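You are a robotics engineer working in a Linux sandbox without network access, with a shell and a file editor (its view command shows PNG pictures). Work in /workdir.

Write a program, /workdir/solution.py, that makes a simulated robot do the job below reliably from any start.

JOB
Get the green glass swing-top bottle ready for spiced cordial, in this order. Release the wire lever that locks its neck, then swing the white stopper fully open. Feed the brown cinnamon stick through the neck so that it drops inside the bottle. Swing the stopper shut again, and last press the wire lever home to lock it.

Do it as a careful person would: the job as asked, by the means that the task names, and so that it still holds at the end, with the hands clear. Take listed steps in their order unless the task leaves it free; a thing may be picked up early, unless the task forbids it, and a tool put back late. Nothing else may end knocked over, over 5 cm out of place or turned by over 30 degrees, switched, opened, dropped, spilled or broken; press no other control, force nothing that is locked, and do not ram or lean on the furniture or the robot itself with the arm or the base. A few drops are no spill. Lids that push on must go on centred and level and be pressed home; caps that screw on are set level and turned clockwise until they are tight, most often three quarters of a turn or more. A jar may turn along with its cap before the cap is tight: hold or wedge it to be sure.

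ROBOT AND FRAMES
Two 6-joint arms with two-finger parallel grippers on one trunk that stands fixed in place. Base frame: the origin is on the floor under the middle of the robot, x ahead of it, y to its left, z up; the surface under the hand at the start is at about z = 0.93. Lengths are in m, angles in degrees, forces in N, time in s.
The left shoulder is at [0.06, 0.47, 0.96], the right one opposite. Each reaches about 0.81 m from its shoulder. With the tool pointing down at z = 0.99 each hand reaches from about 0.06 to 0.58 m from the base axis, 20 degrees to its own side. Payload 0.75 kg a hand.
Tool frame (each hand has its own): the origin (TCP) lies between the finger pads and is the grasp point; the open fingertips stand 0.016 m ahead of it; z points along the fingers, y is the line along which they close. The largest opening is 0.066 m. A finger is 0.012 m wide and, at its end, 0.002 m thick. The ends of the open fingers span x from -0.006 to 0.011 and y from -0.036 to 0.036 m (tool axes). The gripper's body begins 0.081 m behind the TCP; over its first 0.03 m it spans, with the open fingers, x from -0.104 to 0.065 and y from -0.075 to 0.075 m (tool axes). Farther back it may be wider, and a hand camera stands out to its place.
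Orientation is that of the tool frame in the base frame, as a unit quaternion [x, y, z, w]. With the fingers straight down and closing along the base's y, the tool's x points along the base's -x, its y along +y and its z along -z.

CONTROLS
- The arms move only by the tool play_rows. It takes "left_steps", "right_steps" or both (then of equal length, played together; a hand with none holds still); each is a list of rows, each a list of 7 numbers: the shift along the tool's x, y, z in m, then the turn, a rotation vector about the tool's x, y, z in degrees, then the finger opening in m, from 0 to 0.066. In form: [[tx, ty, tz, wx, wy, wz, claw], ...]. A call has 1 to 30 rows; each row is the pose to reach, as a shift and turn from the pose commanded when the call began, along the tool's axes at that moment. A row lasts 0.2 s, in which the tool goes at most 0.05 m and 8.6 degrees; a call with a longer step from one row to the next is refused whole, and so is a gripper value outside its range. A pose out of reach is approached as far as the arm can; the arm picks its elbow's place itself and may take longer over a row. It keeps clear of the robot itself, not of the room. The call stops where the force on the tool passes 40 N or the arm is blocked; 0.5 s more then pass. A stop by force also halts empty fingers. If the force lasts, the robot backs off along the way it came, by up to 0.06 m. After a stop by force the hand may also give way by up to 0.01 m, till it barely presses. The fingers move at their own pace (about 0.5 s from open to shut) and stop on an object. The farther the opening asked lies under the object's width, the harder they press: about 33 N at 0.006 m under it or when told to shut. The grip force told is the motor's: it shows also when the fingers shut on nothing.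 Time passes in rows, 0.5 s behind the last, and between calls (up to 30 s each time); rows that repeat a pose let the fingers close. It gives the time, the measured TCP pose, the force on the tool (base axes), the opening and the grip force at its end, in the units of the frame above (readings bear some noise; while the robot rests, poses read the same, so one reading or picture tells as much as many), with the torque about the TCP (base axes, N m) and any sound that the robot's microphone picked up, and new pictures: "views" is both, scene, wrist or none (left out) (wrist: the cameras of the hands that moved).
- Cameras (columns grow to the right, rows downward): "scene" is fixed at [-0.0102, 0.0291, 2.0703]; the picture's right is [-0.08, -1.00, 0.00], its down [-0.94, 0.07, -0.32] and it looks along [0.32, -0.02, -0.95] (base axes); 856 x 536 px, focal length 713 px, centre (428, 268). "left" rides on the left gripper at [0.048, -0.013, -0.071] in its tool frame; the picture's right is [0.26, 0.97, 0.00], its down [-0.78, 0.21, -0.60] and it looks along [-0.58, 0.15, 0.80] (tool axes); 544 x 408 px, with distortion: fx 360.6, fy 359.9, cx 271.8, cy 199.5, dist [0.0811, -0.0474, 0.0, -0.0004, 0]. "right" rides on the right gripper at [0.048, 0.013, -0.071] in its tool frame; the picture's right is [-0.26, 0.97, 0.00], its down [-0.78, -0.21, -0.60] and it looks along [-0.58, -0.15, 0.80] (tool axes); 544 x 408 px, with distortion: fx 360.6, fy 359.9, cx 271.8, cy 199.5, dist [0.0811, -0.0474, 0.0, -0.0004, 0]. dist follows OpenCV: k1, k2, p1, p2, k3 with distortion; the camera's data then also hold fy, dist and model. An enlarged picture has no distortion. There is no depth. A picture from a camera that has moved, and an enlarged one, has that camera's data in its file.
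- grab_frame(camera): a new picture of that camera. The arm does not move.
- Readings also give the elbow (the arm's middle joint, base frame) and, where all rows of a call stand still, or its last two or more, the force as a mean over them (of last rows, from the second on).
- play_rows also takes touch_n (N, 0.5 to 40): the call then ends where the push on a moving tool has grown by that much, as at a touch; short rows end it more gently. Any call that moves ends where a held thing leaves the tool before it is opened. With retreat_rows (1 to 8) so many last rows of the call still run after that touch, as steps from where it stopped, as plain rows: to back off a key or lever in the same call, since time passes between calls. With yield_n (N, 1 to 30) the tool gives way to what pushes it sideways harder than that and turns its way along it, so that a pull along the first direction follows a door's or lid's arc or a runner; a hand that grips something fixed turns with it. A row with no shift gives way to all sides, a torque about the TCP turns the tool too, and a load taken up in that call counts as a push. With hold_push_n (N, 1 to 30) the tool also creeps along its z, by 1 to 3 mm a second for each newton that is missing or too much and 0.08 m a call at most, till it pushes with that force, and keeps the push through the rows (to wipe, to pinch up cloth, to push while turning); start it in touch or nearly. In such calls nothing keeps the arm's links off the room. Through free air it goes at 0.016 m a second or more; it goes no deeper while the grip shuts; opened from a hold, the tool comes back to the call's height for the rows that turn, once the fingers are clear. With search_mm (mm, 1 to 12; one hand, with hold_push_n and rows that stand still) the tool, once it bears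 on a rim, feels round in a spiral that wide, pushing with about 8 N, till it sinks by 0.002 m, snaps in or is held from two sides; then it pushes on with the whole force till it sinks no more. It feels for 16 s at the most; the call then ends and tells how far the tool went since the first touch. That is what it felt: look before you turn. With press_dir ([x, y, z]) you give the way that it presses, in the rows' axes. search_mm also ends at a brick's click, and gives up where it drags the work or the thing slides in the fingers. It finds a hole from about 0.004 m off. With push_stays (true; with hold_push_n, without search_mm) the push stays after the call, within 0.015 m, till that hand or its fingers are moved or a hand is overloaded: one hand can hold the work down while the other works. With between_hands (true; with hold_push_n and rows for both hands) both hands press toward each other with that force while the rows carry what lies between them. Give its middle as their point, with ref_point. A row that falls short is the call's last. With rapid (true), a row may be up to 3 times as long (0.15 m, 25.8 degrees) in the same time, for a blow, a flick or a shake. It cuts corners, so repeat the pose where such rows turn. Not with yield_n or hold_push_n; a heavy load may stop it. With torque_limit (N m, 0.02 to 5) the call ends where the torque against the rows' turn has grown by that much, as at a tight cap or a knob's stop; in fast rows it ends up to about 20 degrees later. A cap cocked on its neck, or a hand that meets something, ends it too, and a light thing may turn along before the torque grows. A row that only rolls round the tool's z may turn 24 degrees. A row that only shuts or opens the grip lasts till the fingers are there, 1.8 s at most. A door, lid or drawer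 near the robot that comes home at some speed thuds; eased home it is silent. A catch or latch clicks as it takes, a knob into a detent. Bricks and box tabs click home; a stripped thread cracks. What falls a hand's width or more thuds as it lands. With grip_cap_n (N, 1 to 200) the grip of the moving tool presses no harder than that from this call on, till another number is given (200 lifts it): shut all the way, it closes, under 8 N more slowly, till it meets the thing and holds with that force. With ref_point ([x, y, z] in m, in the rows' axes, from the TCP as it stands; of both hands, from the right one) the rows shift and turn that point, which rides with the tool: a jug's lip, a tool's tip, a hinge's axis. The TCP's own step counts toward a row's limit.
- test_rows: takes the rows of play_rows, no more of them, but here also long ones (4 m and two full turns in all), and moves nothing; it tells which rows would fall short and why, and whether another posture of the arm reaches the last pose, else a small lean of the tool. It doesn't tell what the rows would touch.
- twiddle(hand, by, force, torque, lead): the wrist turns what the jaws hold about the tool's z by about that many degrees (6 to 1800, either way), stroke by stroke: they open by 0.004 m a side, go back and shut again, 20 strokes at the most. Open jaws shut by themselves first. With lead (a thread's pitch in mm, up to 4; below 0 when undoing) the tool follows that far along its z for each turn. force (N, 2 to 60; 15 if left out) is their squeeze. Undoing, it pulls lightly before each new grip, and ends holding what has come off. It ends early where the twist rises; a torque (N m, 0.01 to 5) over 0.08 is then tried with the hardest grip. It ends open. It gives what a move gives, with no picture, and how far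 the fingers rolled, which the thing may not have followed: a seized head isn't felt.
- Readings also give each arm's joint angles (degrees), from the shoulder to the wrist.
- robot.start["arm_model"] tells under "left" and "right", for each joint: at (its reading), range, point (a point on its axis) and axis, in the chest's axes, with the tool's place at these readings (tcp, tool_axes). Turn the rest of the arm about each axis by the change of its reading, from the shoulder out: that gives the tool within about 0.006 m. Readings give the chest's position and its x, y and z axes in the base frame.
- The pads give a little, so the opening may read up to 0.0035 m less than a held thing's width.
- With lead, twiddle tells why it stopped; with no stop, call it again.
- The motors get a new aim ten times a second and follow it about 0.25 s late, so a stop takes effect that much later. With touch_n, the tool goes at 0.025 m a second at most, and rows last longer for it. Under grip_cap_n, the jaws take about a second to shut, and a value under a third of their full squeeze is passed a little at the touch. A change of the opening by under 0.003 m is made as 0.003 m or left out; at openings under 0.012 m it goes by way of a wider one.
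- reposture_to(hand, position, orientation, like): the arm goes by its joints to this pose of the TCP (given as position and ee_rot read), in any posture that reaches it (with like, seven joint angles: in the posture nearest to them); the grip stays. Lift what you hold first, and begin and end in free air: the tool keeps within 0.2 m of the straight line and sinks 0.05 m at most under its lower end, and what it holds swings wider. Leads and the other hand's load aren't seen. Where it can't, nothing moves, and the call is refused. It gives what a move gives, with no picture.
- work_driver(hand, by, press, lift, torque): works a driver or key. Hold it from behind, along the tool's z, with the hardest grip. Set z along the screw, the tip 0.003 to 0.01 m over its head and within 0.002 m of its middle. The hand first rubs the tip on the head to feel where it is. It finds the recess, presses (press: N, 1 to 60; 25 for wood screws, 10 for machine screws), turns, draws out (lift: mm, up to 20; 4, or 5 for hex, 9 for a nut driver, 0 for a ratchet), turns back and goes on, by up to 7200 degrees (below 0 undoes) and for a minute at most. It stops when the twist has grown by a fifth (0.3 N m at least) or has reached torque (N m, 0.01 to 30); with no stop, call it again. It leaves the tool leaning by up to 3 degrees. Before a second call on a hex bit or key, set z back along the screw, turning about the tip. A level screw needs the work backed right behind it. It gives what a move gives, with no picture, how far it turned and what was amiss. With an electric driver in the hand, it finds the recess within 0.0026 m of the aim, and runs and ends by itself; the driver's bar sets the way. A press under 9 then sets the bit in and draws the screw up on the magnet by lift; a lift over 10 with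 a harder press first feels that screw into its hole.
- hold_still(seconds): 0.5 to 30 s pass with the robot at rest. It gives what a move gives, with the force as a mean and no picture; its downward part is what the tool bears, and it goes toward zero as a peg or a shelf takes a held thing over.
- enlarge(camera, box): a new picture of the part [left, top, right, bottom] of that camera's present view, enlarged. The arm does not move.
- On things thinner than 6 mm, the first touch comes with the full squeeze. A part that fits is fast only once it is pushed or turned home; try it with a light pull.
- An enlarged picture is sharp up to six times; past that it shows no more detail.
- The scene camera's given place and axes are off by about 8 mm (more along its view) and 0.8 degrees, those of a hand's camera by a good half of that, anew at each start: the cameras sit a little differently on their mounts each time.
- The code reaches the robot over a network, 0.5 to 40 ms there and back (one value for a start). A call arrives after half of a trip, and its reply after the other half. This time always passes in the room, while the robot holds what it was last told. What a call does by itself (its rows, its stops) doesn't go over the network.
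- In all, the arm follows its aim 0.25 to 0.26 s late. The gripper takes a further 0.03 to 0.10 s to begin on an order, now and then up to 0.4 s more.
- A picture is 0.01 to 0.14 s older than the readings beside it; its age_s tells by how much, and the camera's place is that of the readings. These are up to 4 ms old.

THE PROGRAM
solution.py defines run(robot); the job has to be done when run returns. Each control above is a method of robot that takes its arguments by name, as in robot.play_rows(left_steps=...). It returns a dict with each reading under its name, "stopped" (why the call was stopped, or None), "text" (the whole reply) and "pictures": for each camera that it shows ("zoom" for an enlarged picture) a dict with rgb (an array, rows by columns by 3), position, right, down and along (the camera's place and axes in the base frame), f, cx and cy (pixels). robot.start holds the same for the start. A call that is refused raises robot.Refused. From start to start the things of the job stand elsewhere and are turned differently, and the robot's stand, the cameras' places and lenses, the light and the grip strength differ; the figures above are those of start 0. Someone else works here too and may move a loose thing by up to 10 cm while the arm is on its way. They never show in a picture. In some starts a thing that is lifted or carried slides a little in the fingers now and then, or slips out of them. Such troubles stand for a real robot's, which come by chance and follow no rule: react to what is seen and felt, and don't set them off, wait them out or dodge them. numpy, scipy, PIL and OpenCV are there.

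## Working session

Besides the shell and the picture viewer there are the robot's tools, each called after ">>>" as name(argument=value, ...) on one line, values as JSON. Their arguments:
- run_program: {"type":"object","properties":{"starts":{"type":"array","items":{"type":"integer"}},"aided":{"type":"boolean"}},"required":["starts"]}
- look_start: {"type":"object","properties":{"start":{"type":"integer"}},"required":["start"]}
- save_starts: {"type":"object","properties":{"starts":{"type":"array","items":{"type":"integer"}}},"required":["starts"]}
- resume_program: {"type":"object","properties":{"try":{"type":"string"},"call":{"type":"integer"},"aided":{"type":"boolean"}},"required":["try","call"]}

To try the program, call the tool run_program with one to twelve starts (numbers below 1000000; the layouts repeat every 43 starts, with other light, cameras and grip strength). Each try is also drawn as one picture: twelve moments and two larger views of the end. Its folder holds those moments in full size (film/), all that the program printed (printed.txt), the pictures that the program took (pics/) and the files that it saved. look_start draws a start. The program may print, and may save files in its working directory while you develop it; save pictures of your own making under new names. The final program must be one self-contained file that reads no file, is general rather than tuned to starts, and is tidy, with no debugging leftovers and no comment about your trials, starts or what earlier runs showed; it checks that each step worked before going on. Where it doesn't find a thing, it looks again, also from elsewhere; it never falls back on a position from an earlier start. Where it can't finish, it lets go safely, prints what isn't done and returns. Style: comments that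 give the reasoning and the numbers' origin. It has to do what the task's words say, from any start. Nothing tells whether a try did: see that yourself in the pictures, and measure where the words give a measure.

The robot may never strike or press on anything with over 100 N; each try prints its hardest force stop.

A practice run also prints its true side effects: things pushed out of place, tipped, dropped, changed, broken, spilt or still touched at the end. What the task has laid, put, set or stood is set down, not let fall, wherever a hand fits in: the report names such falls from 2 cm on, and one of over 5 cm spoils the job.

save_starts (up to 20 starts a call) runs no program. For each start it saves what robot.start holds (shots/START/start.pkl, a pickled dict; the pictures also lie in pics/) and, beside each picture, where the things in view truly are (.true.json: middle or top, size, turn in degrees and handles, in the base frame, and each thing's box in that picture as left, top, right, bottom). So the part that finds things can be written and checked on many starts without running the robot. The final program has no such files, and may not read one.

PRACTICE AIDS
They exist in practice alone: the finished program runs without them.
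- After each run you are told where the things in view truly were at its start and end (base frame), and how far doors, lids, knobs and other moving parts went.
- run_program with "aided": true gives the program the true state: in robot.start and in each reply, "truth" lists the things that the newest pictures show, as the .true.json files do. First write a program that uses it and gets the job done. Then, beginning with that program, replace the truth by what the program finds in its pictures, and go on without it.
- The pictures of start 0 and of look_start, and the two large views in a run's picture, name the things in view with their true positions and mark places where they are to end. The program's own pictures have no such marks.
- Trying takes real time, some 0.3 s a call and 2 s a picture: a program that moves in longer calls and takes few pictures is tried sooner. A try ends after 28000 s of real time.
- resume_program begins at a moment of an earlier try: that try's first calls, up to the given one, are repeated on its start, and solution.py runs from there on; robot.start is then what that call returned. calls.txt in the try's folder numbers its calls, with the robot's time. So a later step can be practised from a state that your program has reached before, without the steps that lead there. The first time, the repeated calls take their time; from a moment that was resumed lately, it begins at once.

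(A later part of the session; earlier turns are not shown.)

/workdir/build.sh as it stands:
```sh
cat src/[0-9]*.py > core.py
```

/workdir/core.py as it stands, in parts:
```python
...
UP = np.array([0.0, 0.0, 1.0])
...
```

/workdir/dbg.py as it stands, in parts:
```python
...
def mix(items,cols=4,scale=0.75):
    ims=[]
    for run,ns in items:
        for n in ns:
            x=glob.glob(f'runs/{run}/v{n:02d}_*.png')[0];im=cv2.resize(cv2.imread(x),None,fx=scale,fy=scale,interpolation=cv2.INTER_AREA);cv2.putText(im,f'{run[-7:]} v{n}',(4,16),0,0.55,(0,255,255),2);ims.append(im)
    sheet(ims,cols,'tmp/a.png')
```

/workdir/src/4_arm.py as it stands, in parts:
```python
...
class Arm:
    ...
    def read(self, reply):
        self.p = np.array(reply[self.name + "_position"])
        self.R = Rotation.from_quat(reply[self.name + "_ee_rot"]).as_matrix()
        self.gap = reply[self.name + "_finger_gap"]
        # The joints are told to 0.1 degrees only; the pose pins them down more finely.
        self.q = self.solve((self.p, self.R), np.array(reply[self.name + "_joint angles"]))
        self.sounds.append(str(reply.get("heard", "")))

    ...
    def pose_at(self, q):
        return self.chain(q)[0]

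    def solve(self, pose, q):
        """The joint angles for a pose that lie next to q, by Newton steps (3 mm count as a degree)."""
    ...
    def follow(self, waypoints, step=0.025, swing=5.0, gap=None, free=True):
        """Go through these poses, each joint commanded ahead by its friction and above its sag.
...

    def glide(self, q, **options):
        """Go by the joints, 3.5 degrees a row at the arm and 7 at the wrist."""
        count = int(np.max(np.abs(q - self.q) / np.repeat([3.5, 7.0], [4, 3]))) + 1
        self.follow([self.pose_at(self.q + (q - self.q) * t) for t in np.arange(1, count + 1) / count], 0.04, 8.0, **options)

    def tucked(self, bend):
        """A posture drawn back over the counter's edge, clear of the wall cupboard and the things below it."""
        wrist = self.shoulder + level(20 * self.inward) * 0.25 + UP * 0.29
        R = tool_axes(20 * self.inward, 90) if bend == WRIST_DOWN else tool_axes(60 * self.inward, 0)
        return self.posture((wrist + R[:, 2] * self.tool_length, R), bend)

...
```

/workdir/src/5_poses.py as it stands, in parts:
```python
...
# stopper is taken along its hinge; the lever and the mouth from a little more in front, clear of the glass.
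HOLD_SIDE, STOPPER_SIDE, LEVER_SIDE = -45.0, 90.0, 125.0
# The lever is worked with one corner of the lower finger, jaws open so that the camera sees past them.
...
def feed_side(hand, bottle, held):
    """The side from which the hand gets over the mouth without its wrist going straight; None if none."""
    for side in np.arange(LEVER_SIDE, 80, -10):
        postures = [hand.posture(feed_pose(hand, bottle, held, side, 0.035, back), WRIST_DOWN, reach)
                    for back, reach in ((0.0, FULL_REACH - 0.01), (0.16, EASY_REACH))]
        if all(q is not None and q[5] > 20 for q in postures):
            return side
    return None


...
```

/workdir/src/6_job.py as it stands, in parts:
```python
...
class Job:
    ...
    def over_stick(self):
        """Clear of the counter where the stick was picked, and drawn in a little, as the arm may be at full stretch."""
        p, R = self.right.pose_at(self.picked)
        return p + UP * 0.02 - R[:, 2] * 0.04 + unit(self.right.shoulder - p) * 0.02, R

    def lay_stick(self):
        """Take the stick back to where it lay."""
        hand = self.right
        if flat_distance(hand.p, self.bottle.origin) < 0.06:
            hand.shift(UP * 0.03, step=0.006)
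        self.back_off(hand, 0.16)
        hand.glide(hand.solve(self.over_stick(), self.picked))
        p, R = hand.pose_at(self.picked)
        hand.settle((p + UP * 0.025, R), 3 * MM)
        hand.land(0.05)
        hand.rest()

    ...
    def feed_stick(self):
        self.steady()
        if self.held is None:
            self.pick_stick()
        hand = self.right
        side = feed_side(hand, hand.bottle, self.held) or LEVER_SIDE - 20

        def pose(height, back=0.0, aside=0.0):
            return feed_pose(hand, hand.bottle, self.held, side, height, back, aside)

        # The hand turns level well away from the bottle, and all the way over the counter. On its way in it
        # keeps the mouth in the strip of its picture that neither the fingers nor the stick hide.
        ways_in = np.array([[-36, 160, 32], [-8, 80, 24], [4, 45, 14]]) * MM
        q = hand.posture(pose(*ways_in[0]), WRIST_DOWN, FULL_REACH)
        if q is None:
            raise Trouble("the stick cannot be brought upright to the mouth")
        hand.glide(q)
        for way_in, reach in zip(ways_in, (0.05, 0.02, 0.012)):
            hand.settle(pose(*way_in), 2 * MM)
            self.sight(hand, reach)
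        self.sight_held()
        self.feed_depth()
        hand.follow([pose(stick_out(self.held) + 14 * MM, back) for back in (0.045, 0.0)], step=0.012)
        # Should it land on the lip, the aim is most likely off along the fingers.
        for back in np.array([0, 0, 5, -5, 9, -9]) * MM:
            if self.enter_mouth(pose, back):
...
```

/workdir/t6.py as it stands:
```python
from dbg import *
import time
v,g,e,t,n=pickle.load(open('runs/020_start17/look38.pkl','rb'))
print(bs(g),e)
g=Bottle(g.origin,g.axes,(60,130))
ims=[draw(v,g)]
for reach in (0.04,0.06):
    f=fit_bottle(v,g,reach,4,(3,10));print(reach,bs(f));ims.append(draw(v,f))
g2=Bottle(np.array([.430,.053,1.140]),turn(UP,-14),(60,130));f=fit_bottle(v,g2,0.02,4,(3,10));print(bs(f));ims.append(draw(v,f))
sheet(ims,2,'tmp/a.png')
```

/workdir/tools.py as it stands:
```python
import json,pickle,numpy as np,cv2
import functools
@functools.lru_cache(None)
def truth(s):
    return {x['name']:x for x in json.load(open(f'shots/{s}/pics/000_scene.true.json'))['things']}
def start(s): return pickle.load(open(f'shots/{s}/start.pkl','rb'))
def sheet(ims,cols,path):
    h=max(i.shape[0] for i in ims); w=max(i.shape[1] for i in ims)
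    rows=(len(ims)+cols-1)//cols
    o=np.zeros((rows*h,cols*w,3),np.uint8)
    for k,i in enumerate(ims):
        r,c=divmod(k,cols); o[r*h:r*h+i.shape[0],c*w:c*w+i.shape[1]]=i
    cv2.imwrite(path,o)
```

View /workdir/tmp/a.png

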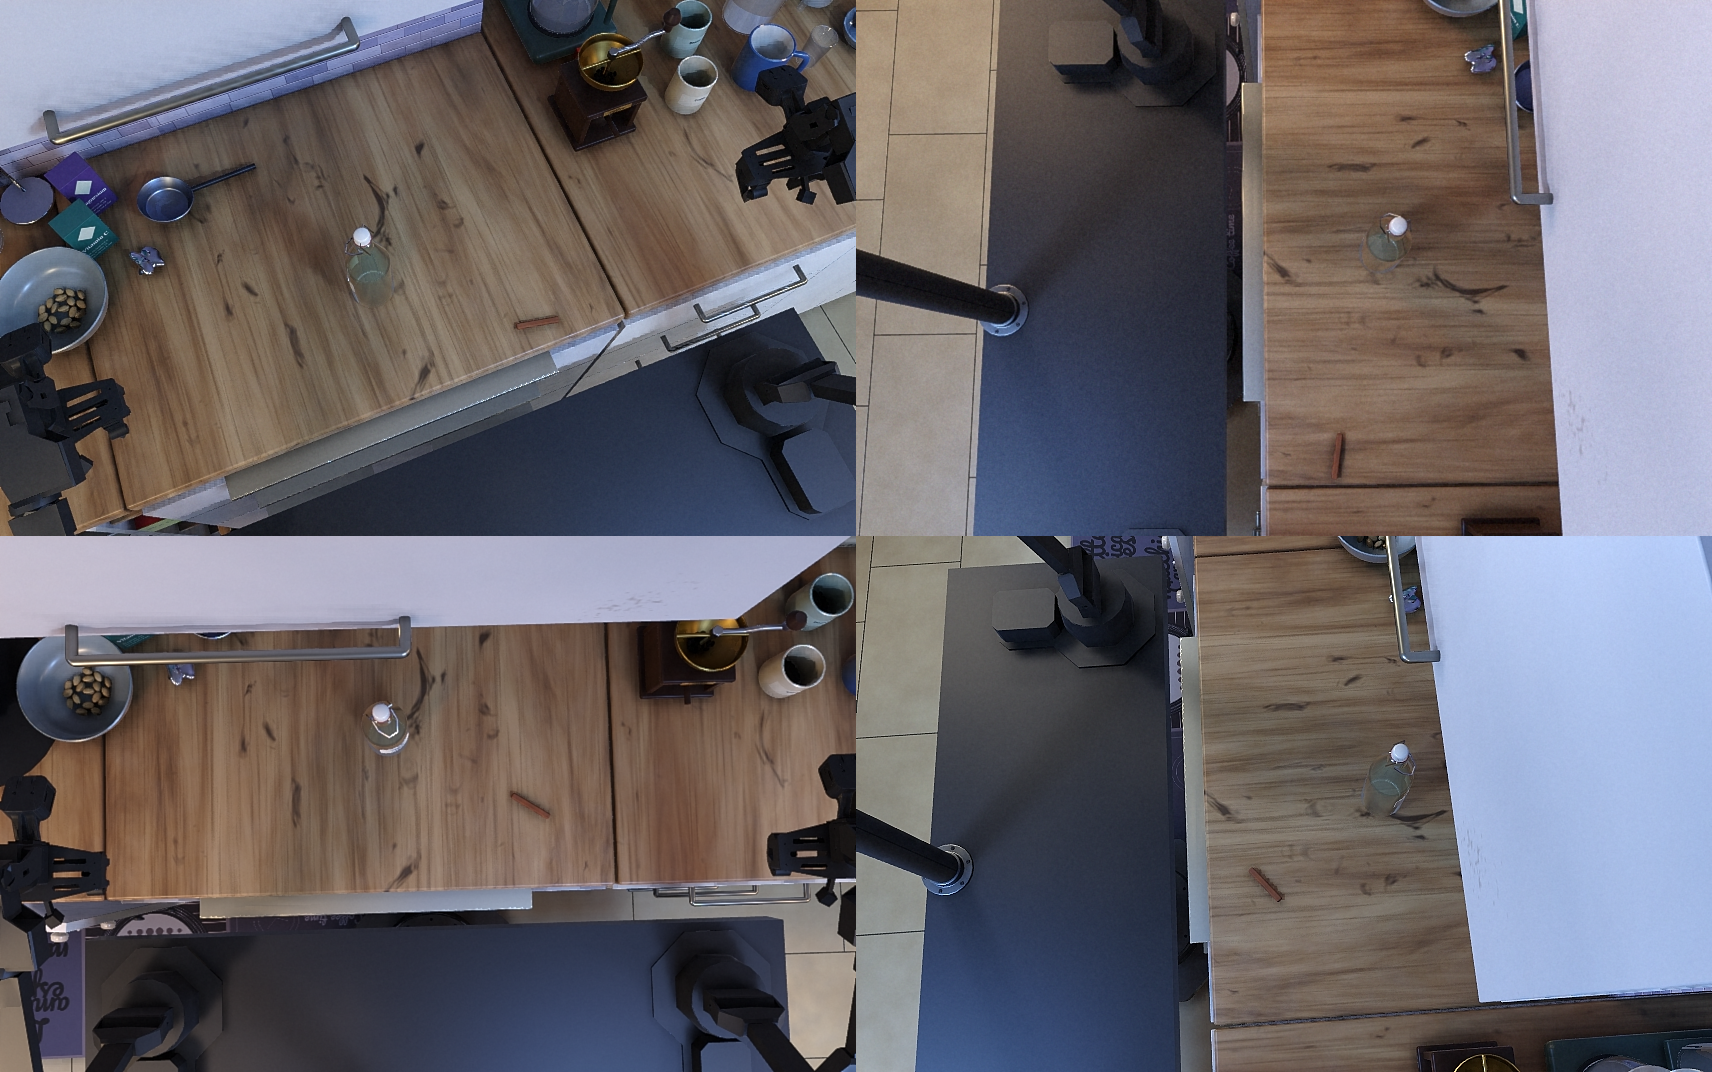

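```bash
cd /workdir; python - <<'EOF'
p='src/4_arm.py';s=open(p).read()
i=s.index('    def glide(');j=s.index('    def tucked(')
s=s[:i]+'''    def glide(self, q, arch=0.0):
        """Go by the joints, 3.5 degrees a row at the arm and 7 at the wrist, higher by arch in the middle."""
        count = int(np.max(np.abs(q - self.q) / np.repeat([3.5, 7.0], [4, 3]))) + 1
        way = [(t, *self.pose_at(self.q + (q - self.q) * t)) for t in np.arange(1, count + 1) / count]
        self.follow([(p + UP * arch * np.sin(np.pi * t), R) for t, p, R in way], step=0.04, swing=8.0)

'''+s[j:]
open(p,'w').write(s)
p='src/5_poses.py';s=open(p).read()
s=s.replace("HOLD_SIDE, STOPPER_SIDE, LEVER_SIDE = -45.0, 90.0, 125.0","HOLD_SIDE, STOPPER_SIDE, FEED_SIDE, LEVER_SIDE = -45.0, 90.0, 115.0, 125.0")
s=s.replace("np.arange(LEVER_SIDE, 80, -10)","np.arange(FEED_SIDE, 80, -10)")
open(p,'w').write(s)
p='src/6_job.py';s=open(p).read()
s=s.replace("or LEVER_SIDE - 20","or FEED_SIDE - 10")
s=s.replace("        hand.glide(q)\n        for way_in","        hand.glide(q, arch=0.04)\n        for way_in")
s=s.replace("hand.glide(hand.solve(self.over_stick(), self.picked))","hand.glide(hand.solve(self.over_stick(), self.picked), arch=0.04)")
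open(p,'w').write(s)
EOF
sh build.sh; python t3.py | awk '{print}' | cut -c1-150 | sed -n '5p;12p;17p;23p;24p;43p'; python t6.py
```

```text
4 [0.42 0.04] -25 lift 0 0 J7 -25.0 side 115.0 J6 72.0 clr 0.066 0.094 0.053 z 0.997 1.004 [-78, -35, -26, -78] mill 0.02 0s
11 [0.42 0.04] -25 lift 0 0 J7 -45.0 side 115.0 J6 72.0 clr 0.118 0.137 0.087 z 0.998 1.011 [-78, -35, -26, -78] mill 0.02 0s
16 [0.4 0.1] -31 lift -12 6 J7 -46.0 side 115.0 J6 72.0 clr 0.033 0.072 0.036 z 0.987 0.962 [-65, -28, -19, -65]  0s
22 [0.38 0.08] -25 lift -12 0 J7 38.0 side 115.0 J6 77.0 clr 0.027 0.035 0.009 z 0.971 0.951 [-72, -31, -21, -72] mill 0.14 0s
23 [0.38 0.1 ] -29 lift -12 0 J7 -11.0 side 115.0 J6 72.0 clr 0.032 0.048 0.022 z 0.985 0.962 [-66, -28, -19, -66] mill 0.16 0s
42 [0.42 0.04] -25 lift 0 0 J7 -13.0 side 115.0 J6 72.0 clr 0.038 0.066 0.038 z 0.996 1.001 [-78, -35, -26, -78] mill 0.02 0s
[ 438   45 1127] tilt [0. 0.] psi -17 L60 S104 =0.00 ((0.04, 4.0, (3.0, 10.0), False), {})
0.04 [ 431   43 1142] tilt [-0.4  0.3] psi -17 L60 S130 =0.57
0.06 [ 431   43 1142] tilt [-0.4  0.3] psi -17 L60 S130 =0.57
[ 431   43 1142] tilt [-0.4  0.2] psi -17 L60 S130 =0.57
```

>>> run_program(starts=[3,23,17], aided=true)

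```text
start 3: the program ran to its end; ended at 425 s after 279 calls; force stops 0; side effects: cinnamon on the floor; cinnamon was dropped, not set down; picture: runs/021_start3/film.png
truly, at the start (base frame, m): apple bottle wire lever middle [0.45, 0.021, 1.107], turned to -0.0 degrees (shut 0.0, open 60.0); apple bottle stopper middle [0.443, 0.005, 1.142], turned to -0.0 degrees (shut 0.0, open 130.0); cinnamon stick middle [0.588, -0.197, 0.934], turned 126.0 degrees; apple bottle middle [0.443, 0.006, 1.032], turned 153.0 degrees
truly, at the end (base frame, m): apple bottle wire lever middle [0.454, 0.024, 1.107], turned to -0.0 degrees (shut 0.0, open 60.0); apple bottle stopper middle [0.447, 0.009, 1.142], turned to -0.0 degrees (shut 0.0, open 130.0); cinnamon stick middle [0.238, 0.024, 0.016], turned -91.0 degrees; apple bottle middle [0.447, 0.009, 1.032], turned 154.0 degrees
truly, parts that move: apple bottle wire lever turns from 0 (shut) to 60 (open) degrees: -0 at the start, -0 to 60 on the way, -0 at the end; apple bottle stopper turns from 0 (shut) to 130 (open) degrees: -0 at the start, -0 to 130 on the way, -0 at the end; drawer unit top drawer slides from 0 (shut) to 400 (open) mm: 0 at the start, 0 to 0 on the way, 0 at the end; drawer unit third drawer slides from 0 (shut) to 400 (open) mm: 0 at the start, 0 to 0 on the way, 0 at the end
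Done.

start 23: the program ran to its end; ended at 757 s after 499 calls; force stops 0; side effects: swing bottle was pushed out of place; picture: runs/021_start23/film.png
truly, at the start (base frame, m): apple bottle wire lever middle [0.388, 0.018, 1.107], turned to -0.0 degrees (shut 0.0, open 60.0); apple bottle stopper middle [0.371, 0.021, 1.142], turned to -0.0 degrees (shut 0.0, open 130.0); cinnamon stick middle [0.459, -0.055, 0.934], turned 146.0 degrees; apple bottle middle [0.372, 0.021, 1.032], turned 80.0 degrees; coffee mill crank middle [0.66, -0.506, 1.119], turned to -0.0 degrees (shut 0.0, open 360.0); pistachio middle [0.613, 0.497, 0.941], turned -86.0 degrees; pistachio middle [0.619, 0.474, 0.942], turned -68.0 degrees; pistachio middle [0.617, 0.527, 0.942], turned 174.0 degrees; pistachio middle [0.626, 0.484, 0.941], turned -33.0 degrees; grey bowl middle [0.635, 0.497, 0.962], turned 0.0 degrees; pistachio middle [0.624, 0.516, 0.941], turned -148.0 degrees; pistachio middle [0.634, 0.469, 0.942], turned 30.0 degrees; pistachio middle [0.636, 0.497, 0.941], turned 92.0 degrees; grounds cup middle [0.636, -0.45, 0.967], turned -90.0 degrees; coffee mill middle [0.66, -0.45, 1.011], turned -90.0 degrees; pistachio middle [0.635, 0.531, 0.943], turned 116.0 degrees
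truly, at the end (base frame, m): apple bottle wire lever middle [0.46, 0.063, 1.127], turned to 57.0 degrees (shut 0.0, open 60.0); apple bottle stopper middle [0.414, 0.089, 1.142], turned to 130.0 degrees (shut 0.0, open 130.0); cinnamon stick middle [0.408, -0.128, 0.934], turned 147.0 degrees; apple bottle middle [0.443, 0.073, 1.032], turned 60.0 degrees; coffee mill crank middle [0.66, -0.506, 1.119], turned to -0.0 degrees (shut 0.0, open 360.0); pistachio middle [0.613, 0.497, 0.941], turned -86.0 degrees; pistachio middle [0.619, 0.474, 0.942], turned -68.0 degrees; pistachio middle [0.617, 0.527, 0.942], turned 174.0 degrees; pistachio middle [0.626, 0.484, 0.941], turned -33.0 degrees; grey bowl middle [0.635, 0.497, 0.962], turned 0.0 degrees; pistachio middle [0.624, 0.516, 0.941], turned -148.0 degrees; pistachio middle [0.634, 0.469, 0.942], turned 30.0 degrees; pistachio middle [0.636, 0.497, 0.941], turned 92.0 degrees; pistachio middle [0.635, 0.531, 0.943], turned 116.0 degrees; grounds cup middle [0.636, -0.45, 0.967], turned -90.0 degrees; coffee mill middle [0.66, -0.45, 1.011], turned -90.0 degrees
truly, parts that move: apple bottle wire lever turns from 0 (shut) to 60 (open) degrees: -0 at the start, -0 to 60 on the way, 57 at the end; apple bottle stopper turns from 0 (shut) to 130 (open) degrees: -0 at the start, -0 to 130 on the way, 130 at the end; coffee mill crank turns from 0 (shut) to 360 (open) degrees: -0 at the start, -0 to -0 on the way, -0 at the end; mug wall cupboard flap turns from 0 (shut) to 85 (open) degrees: 0 at the start, 0 to 0 on the way, 0 at the end; baking cabinet top drawer slides from 0 (shut) to 400 (open) mm: 0 at the start, 0 to 0 on the way, 0 at the end; drawer unit top drawer slides from 0 (shut) to 400 (open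) mm: 0 at the start, 0 to 0 on the way, 0 at the end
Could not drop the cinnamon stick into the bottle: the bottle was not seen where it should be.
Could not drop the cinnamon stick into the bottle: the bottle was not seen where it should be.
Could not drop the cinnamon stick into the bottle: the bottle was not seen where it should be.
Could not drop the cinnamon stick into the bottle: the bottle was not seen where it should be.
Could not drop the cinnamon stick into the bottle: the bottle was not seen where it should be.
Could not drop the cinnamon stick into the bottle: the bottle was not seen where it should be.
Not done: drop the cinnamon stick into the bottle; swing the stopper shut; press the wire lever home; put the bottle back.

start 17: the program ran to its end; ended at 793 s after 542 calls; force stops 0; side effects: swing bottle was pushed out of place; picture: runs/021_start17/film.png
truly, at the start (base frame, m): apple bottle stopper middle [0.624, 0.127, 1.142], turned to -0.0 degrees (shut 0.0, open 130.0); cinnamon stick middle [0.476, -0.239, 0.934], turned -39.0 degrees; apple bottle middle [0.625, 0.127, 1.032], turned 108.0 degrees; pistachio middle [0.653, 0.485, 0.942], turned -120.0 degrees; pistachio middle [0.653, 0.509, 0.942], turned -100.0 degrees; pistachio middle [0.663, 0.497, 0.941], turned -86.0 degrees; pistachio middle [0.669, 0.474, 0.942], turned -68.0 degrees; pistachio middle [0.667, 0.527, 0.942], turned 174.0 degrees; pistachio middle [0.676, 0.484, 0.941], turned -33.0 degrees; pistachio middle [0.674, 0.516, 0.941], turned -148.0 degrees; grey bowl middle [0.685, 0.497, 0.962], turned 0.0 degrees; pistachio middle [0.684, 0.469, 0.942], turned 30.0 degrees; pistachio middle [0.686, 0.497, 0.941], turned 92.0 degrees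; pistachio middle [0.685, 0.531, 0.943], turned 116.0 degrees; grounds cup middle [0.686, -0.45, 0.967], turned -90.0 degrees; pistachio middle [0.694, 0.483, 0.942], turned 19.0 degrees
truly, at the end (base frame, m): apple bottle wire lever middle [0.448, 0.04, 1.127], turned to 57.2 degrees (shut 0.0, open 60.0); apple bottle stopper middle [0.397, 0.058, 1.142], turned to 130.0 degrees (shut 0.0, open 130.0); cinnamon stick middle [0.455, -0.211, 0.934], turned -37.0 degrees; apple bottle middle [0.429, 0.047, 1.032], turned 71.0 degrees; pistachio middle [0.653, 0.485, 0.942], turned -120.0 degrees; pistachio middle [0.653, 0.509, 0.942], turned -100.0 degrees; pistachio middle [0.663, 0.497, 0.941], turned -86.0 degrees; pistachio middle [0.669, 0.474, 0.942], turned -68.0 degrees; pistachio middle [0.667, 0.527, 0.942], turned 174.0 degrees; pistachio middle [0.676, 0.484, 0.941], turned -33.0 degrees; pistachio middle [0.674, 0.516, 0.941], turned -148.0 degrees; grey bowl middle [0.685, 0.497, 0.962], turned 0.0 degrees; pistachio middle [0.684, 0.469, 0.942], turned 30.0 degrees; pistachio middle [0.686, 0.497, 0.941], turned 92.0 degrees; pistachio middle [0.685, 0.531, 0.943], turned 116.0 degrees; pistachio middle [0.694, 0.483, 0.942], turned 19.0 degrees
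truly, parts that move: apple bottle stopper turns from 0 (shut) to 130 (open) degrees: -0 at the start, -0 to 130 on the way, 130 at the end; apple bottle wire lever turns from 0 (shut) to 60 (open) degrees: -0 at the start, -0 to 60 on the way, 57.2 at the end; drawer unit top drawer slides from 0 (shut) to 400 (open) mm: 0 at the start, 0 to 0 on the way, 0 at the end; coffee mill crank turns from 0 (shut) to 360 (open) degrees: -0 at the start, -0 to -0 on the way, -0 at the end; baking cabinet top drawer slides from 0 (shut) to 400 (open) mm: 0 at the start, 0 to 0 on the way, 0 at the end
Could not release the wire lever: the right arm cannot reach that far.
Could not release the wire lever: the right arm cannot reach that far.
Could not swing the stopper open: the stopper did not go all the way.
Could not drop the cinnamon stick into the bottle: the bottle was not seen where it should be.
Could not drop the cinnamon stick into the bottle: the bottle was not seen where it should be.
Could not drop the cinnamon stick into the bottle: the bottle was not seen where it should be.
Could not drop the cinnamon stick into the bottle: the bottle was not seen where it should be.
Could not drop the cinnamon stick into the bottle: the bottle was not seen where it should be.
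Could not drop the cinnamon stick into the bottle: the bottle was not seen where it should be.
Not done: drop the cinnamon stick into the bottle; swing the stopper shut; press the wire lever home; put the bottle back.
```

```bash
cd /workdir; cut -c1-200 runs/021_start3/log.txt | sed -n '/feed_stick/,/shut_stopper/p'
```

```text
#78 feed_stick
#78 pick_stick
#78 reach_stick
#82 find_stick
#84 v20 d [ 0 -2 -5] [ 598 -214  929] tilt [-3.1  3.4] psi 37 =0.75 |  [ 588 -197  934] y36 t0
#89 v21 d [-4 26 15] [ 593 -186  949] tilt [ 1.  -3.5] psi -144 =0.65 |  [ 588 -197  934] y36 t0
#92 v22 d [-3 -2 -7] [ 590 -189  942] tilt [-2.6 -5.1] psi -144 =0.68 |  [ 588 -197  934] y36 t0
#105 reach_stick
#108 find_stick
#110 v23 d [ 1  0 -5] [ 505 -254  929] tilt [-3.3  3.3] psi 39 =0.78 |  [ 495 -236  934] y38 t0
#114 v24 d [-8 31  5] [ 496 -222  939] tilt [-1.4 -5.6] psi -142 =0.64 |  [ 495 -236  934] y38 t0
#116 v25 d [-2 -3 -3] [ 494 -226  936] tilt [-3.1 -4.2] psi -142 =0.68 |  [ 495 -236  934] y38 t0
#129 v26 d [36 -4 -7] [ 450   14 1150] tilt [ 0.7 -1.6] psi -34 L60 S130 =0.54 |  L59 S130 [ 421   32 1033] y-27 t0
#131 v27 d [-8  3  0] [ 442   18 1146] tilt [-1.2 -1.4] psi -34 L59 S130 =0.49 |  L59 S130 [ 421   32 1033] y-27 t0
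#133 v28 d [-4  1  0] [ 438   19 1144] tilt [0.3 0.7] psi -33 L60 S129 =0.47 |  L59 S130 [ 421   32 1033] y-27 t0
#134 v29 d [2 9 0] [ 451  -24 1156] tilt [ -8.8 -54.8] psi 75 =0.83 |  [ 436  -16 1147] y87 t95
#134    held [-5.1  0.  11. ] [ 0.97 -0.03  0.24] out 26.9 end [ 12.8 -40.9 -23.4] mid [ 11. -49.  10.] [ 15. -48.  10.] b=0.46
#135 enter_mouth  0.0
#140 v30 d [-9 -4  9] [ 429   15 1153] tilt [ 3.9 -0.3] psi -34 L59 S131 =0.38 |  L59 S130 [ 421   32 1033] y-27 t0
#141 v31 d [2 7 0] [ 440   26 1189] tilt [ -7.8 -56.8] psi -1 =0.84 |  [ 429   30 1171] y87 t78
#141    held [-5.1  0.  11. ] [ 0.97 -0.03  0.24] out 26.9 end [8.5 4.2 1.7] mid [ 6.  4. 37.] [ 8. -2. 34.] b=0.45
#142 v32 d [ 6 -1 -1] [ 444   18 1188] tilt [ -8.3 -56.6] psi -46 =0.34 |  [ 430   30 1172] y87 t78
#142    held [-5.1  0.  11. ] [ 0.97 -0.03  0.24] out 26.9 end [8.5 4.2 1.7] mid [ 6.  4. 37.] [ 9. -2. 35.] b=0.58
#147 v33 d [0 7 2] [ 432   22 1155] tilt [-3.9 -1.4] psi -32 L60 S130 =0.49 |  L59 S130 [ 421   32 1033] y-27 t0
#148 v34 d [ 2  7 -1] [ 433   21 1193] tilt [ -9.1 -56.5] psi -156 =0.82 |  [ 423   25 1177] y85 t77
#148    held [-5.  -0.  11.1] [ 0.97 -0.03  0.24] out 27.0 end [-0.2 -7.8  5. ] mid [ 2. -7. 40.] [ 2. -7. 40.] b=0.43
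#149 v35 d [2 4 0] [ 433   18 1194] tilt [ -9.6 -56.5] psi 172 =0.67 |  [ 423   25 1178] y85 t78
#149    held [-6.2 -0.  15.2] [ 0.96 -0.04  0.28] out 26.9 end [ 1.6 -2.5  5. ] mid [ 3. -3. 40.] [ 2. -7. 41.] b=0.62
#153 v36 d [0 0 0] [ 429   21 1155] tilt [-1.1  0.2] psi -32 L61 S129 =0.46 |  L59 S130 [ 421   32 1033] y-27 t0
#154 v37 d [ 1  3 -1] [ 430   24 1195] tilt [ -6.8 -56.9] psi 160 =0.81 |  [ 421   27 1178] y88 t78
#154    held [-5.6 -0.  15.3] [ 0.96 -0.04  0.28] out 27.6 end [ 0.4 -0.5  5.3] mid [ 1. -1. 40.] [ 0. -5. 41.] b=0.44
#155 v38 d [-2  0  0] [ 427   21 1195] tilt [ -7.  -56.9] psi 156 =0.62 |  [ 421   27 1177] y88 t77
#155    held [-5.4  0.  14.9] [ 0.96 -0.02  0.29] out 27.7 end [-1.2 -0.5  5.2] mid [ 0. -1. 40.] [ 0. -5. 40.] b=0.62
#160 enter_mouth  0.0
#162 v39 d [1 1 1] [ 430   23 1202] tilt [ -6.4 -56.7] psi -99 =0.81 |  [ 421   27 1184] y88 t76
#162    held [-5.5  0.  14.8] [ 0.96 -0.02  0.29] out 27.6 end [-0.3 -0.7 12.6] mid [-0. -1. 48.] [ 1. -5. 47.] b=0.42
#163 v40 d [-1  1  0] [ 428   22 1202] tilt [ -6.6 -56.9] psi 161 =0.41 |  [ 421   27 1185] y88 t76
#163    held [-5.8  0.  16.1] [ 0.96 -0.01  0.29] out 27.6 end [-1.3  1.  12.6] mid [-1.  1. 48.] [ 1. -5. 48.] b=0.62
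#168 v41 d [-2  1  1] [ 427   22 1155] tilt [0.3 0.1] psi -32 L60 S129 =0.53 |  L59 S130 [ 421   32 1033] y-27 t0
#169 v42 d [1 2 0] [ 431   23 1194] tilt [ -6.7 -56.8] psi -82 =0.81 |  [ 421   26 1178] y88 t76
#169    held [-5.8 -0.  16.1] [ 0.96 -0.01  0.29] out 27.7 end [ 2.7 -0.9  4.1] mid [ 2. -1. 39.] [ 0. -6. 41.] b=0.42
#170 v43 d [-5  0  0] [ 425   21 1194] tilt [ -6.6 -56.9] psi 103 =0.36 |  [ 421   26 1179] y88 t76
#170    held [-5.8 -0.  16.1] [ 0.96 -0.01  0.29] out 27.7 end [ 2.7 -0.9  4.1] mid [ 2. -1. 39.] [ 0. -6. 42.] b=0.61
#172 v44 d [0 4 0] [ 428   26 1155] tilt [-0.4 -1.9] psi -32 L61 S130 =0.42 |  L59 S130 [ 421   32 1033] y-27 t0
#173 v45 d [1 2 0] [ 429   24 1196] tilt [ -7.2 -56.5] psi -92 =0.81 |  [ 419   27 1179] y87 t76
#173    held [-5.8 -0.  16.1] [ 0.96 -0.01  0.29] out 27.7 end [-0.  -3.7  6.4] mid [ 0. -3. 41.] [-2. -5. 42.] b=0.41
#174 v46 d [-2  3 -2] [ 425   25 1194] tilt [ -7.4 -56.6] psi -102 =0.39 |  [ 419   27 1179] y87 t76
#174    held [-5.8 -0.  16.1] [ 0.96 -0.01  0.29] out 27.7 end [-0.  -3.7  6.4] mid [ 0. -3. 41.] [-2. -5. 42.] b=0.61
#179 v47 d [ 0 -4  0] [ 428   20 1154] tilt [0.7 2. ] psi -33 L60 S129 =0.47 |  L59 S130 [ 421   32 1033] y-27 t0
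#180 v48 d [1 2 0] [ 430   26 1194] tilt [ -6.9 -56.8] psi -75 =0.81 |  [ 420   30 1177] y88 t78
#180    held [-5.8  0.  16.1] [ 0.96 -0.01  0.29] out 27.7 end [1.3 3.9 4.6] mid [ 1.  3. 40.] [-1. -2. 40.] b=0.43
#181 v49 d [-5  0  0] [ 424   24 1194] tilt [ -6.8 -56.9] psi 80 =0.36 |  [ 420   30 1179] y88 t78
#181    held [-5.8  0.  16.1] [ 0.96 -0.01  0.29] out 27.7 end [1.3 3.9 4.6] mid [ 1.  3. 40.] [-1. -2. 42.] b=0.61
#184 v50 d [0 0 0] [ 428   22 1155] tilt [ 0.2 -0.3] psi -32 L60 S130 =0.50 |  L59 S130 [ 421   32 1033] y-27 t0
#185 v51 d [1 1 0] [ 429   24 1195] tilt [ -7.8 -56.6] psi -84 =0.81 |  [ 420   27 1178] y87 t76
#185    held [-5.7 -0.  16.1] [ 0.96 -0.01  0.29] out 27.8 end [0.1 0.2 4.9] mid [-0.  0. 40.] [-1. -5. 41.] b=0.34
#186 v52 d [-4  0 -1] [ 424   22 1194] tilt [ -7.6 -56.8] psi 130 =0.38 |  [ 419   27 1179] y87 t76
#186    held [-5.7 -0.  16.1] [ 0.96 -0.01  0.29] out 27.8 end [0.1 0.2 4.9] mid [-0.  0. 40.] [-2. -5. 42.] b=0.62
#191 enter_mouth  0.005
#194 v53 d [1 2 0] [ 428   19 1203] tilt [ -6.9 -56.7] psi -90 =0.81 |  [ 419   22 1185] y87 t76
#194    held [-5.8  0.  16.1] [ 0.96 -0.01  0.29] out 27.7 end [-1.  -4.6 12.9] mid [-1. -5. 48.] [ -2. -10.  48.] b=0.40
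#195 v54 d [0 0 0] [ 428   17 1203] tilt [ -7.  -56.9] psi 123 =0.31 |  [ 420   22 1186] y87 t76
#195    held [-5.8  0.  16.1] [ 0.96 -0.01  0.29] out 27.7 end [-1.  -4.6 12.9] mid [-1. -5. 48.] [ -1. -10.  49.] b=0.61
#200 v55 d [0 0 0] [ 428   22 1155] tilt [-0.7  0.3] psi -32 L61 S129 =0.49 |  L59 S130 [ 421   32 1033] y-27 t0
#201 v56 d [1 2 0] [ 429   19 1196] tilt [ -7.1 -56.7] psi -103 =0.81 |  [ 420   22 1179] y87 t76
#201    held [-5.7 -0.  16.1] [ 0.96 -0.01  0.29] out 27.7 end [-0.3 -4.9  5.7] mid [ 0. -5. 41.] [ -1. -10.  42.] b=0.35
#202 v57 d [-3  2 -3] [ 426   20 1193] tilt [ -7.3 -56.8] psi -132 =0.39 |  [ 420   22 1180] y87 t76
#202    held [-5.7 -0.  16.1] [ 0.96 -0.01  0.29] out 27.7 end [-0.3 -4.9  5.7] mid [ 0. -5. 41.] [ -1. -10.  43.] b=0.61
#207 v58 d [ 2 -2 -2] [ 430   20 1154] tilt [1.3 1.6] psi -33 L60 S129 =0.52 |  L59 S130 [ 421   32 1033] y-27 t0
#208 v59 d [-4 -2  0] [ 422   15 1180] tilt [ -7.  -56.9] psi 69 =0.33 |  [ 417   22 1163] y87 t77
#208    held [-5.7 -0.  16.1] [ 0.96 -0.01  0.29] out 27.7 end [-3.3 -2.5 -9.2] mid [-4. -4. 26.] [ -4. -10.  26.] b=0.61
#209 heard  thud
#210 heard  thud
#216 v60 d [ 2 -3 -5] [ 448 -463  929] tilt [-2.5  3.8] psi 1 =0.40 |  [238  24  16] y179 t180
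#217 v61 d [11 -1 -4] [ 745 -459  930] tilt [-0.4  2.1] psi -2 =0.30 |  [238  24  16] y179 t180
#218 v62 d [13 -1 -3] [ 777 -459  931] tilt [-2.5  0.3] psi 2 =0.36 |  [238  24  16] y179 t180
#219 v63 d [-12  -2  -2] [ 470 -462  932] tilt [0.1 2.2] psi 0 =0.36 |  [238  24  16] y179 t180
#219 shut_stopper
```

```bash
cd /workdir; python -c "
from dbg import *
mix([('021_start3',[26,27,28,29,30,31,32,35,38,57,58,59])])
"
```

```text
(no output)
```

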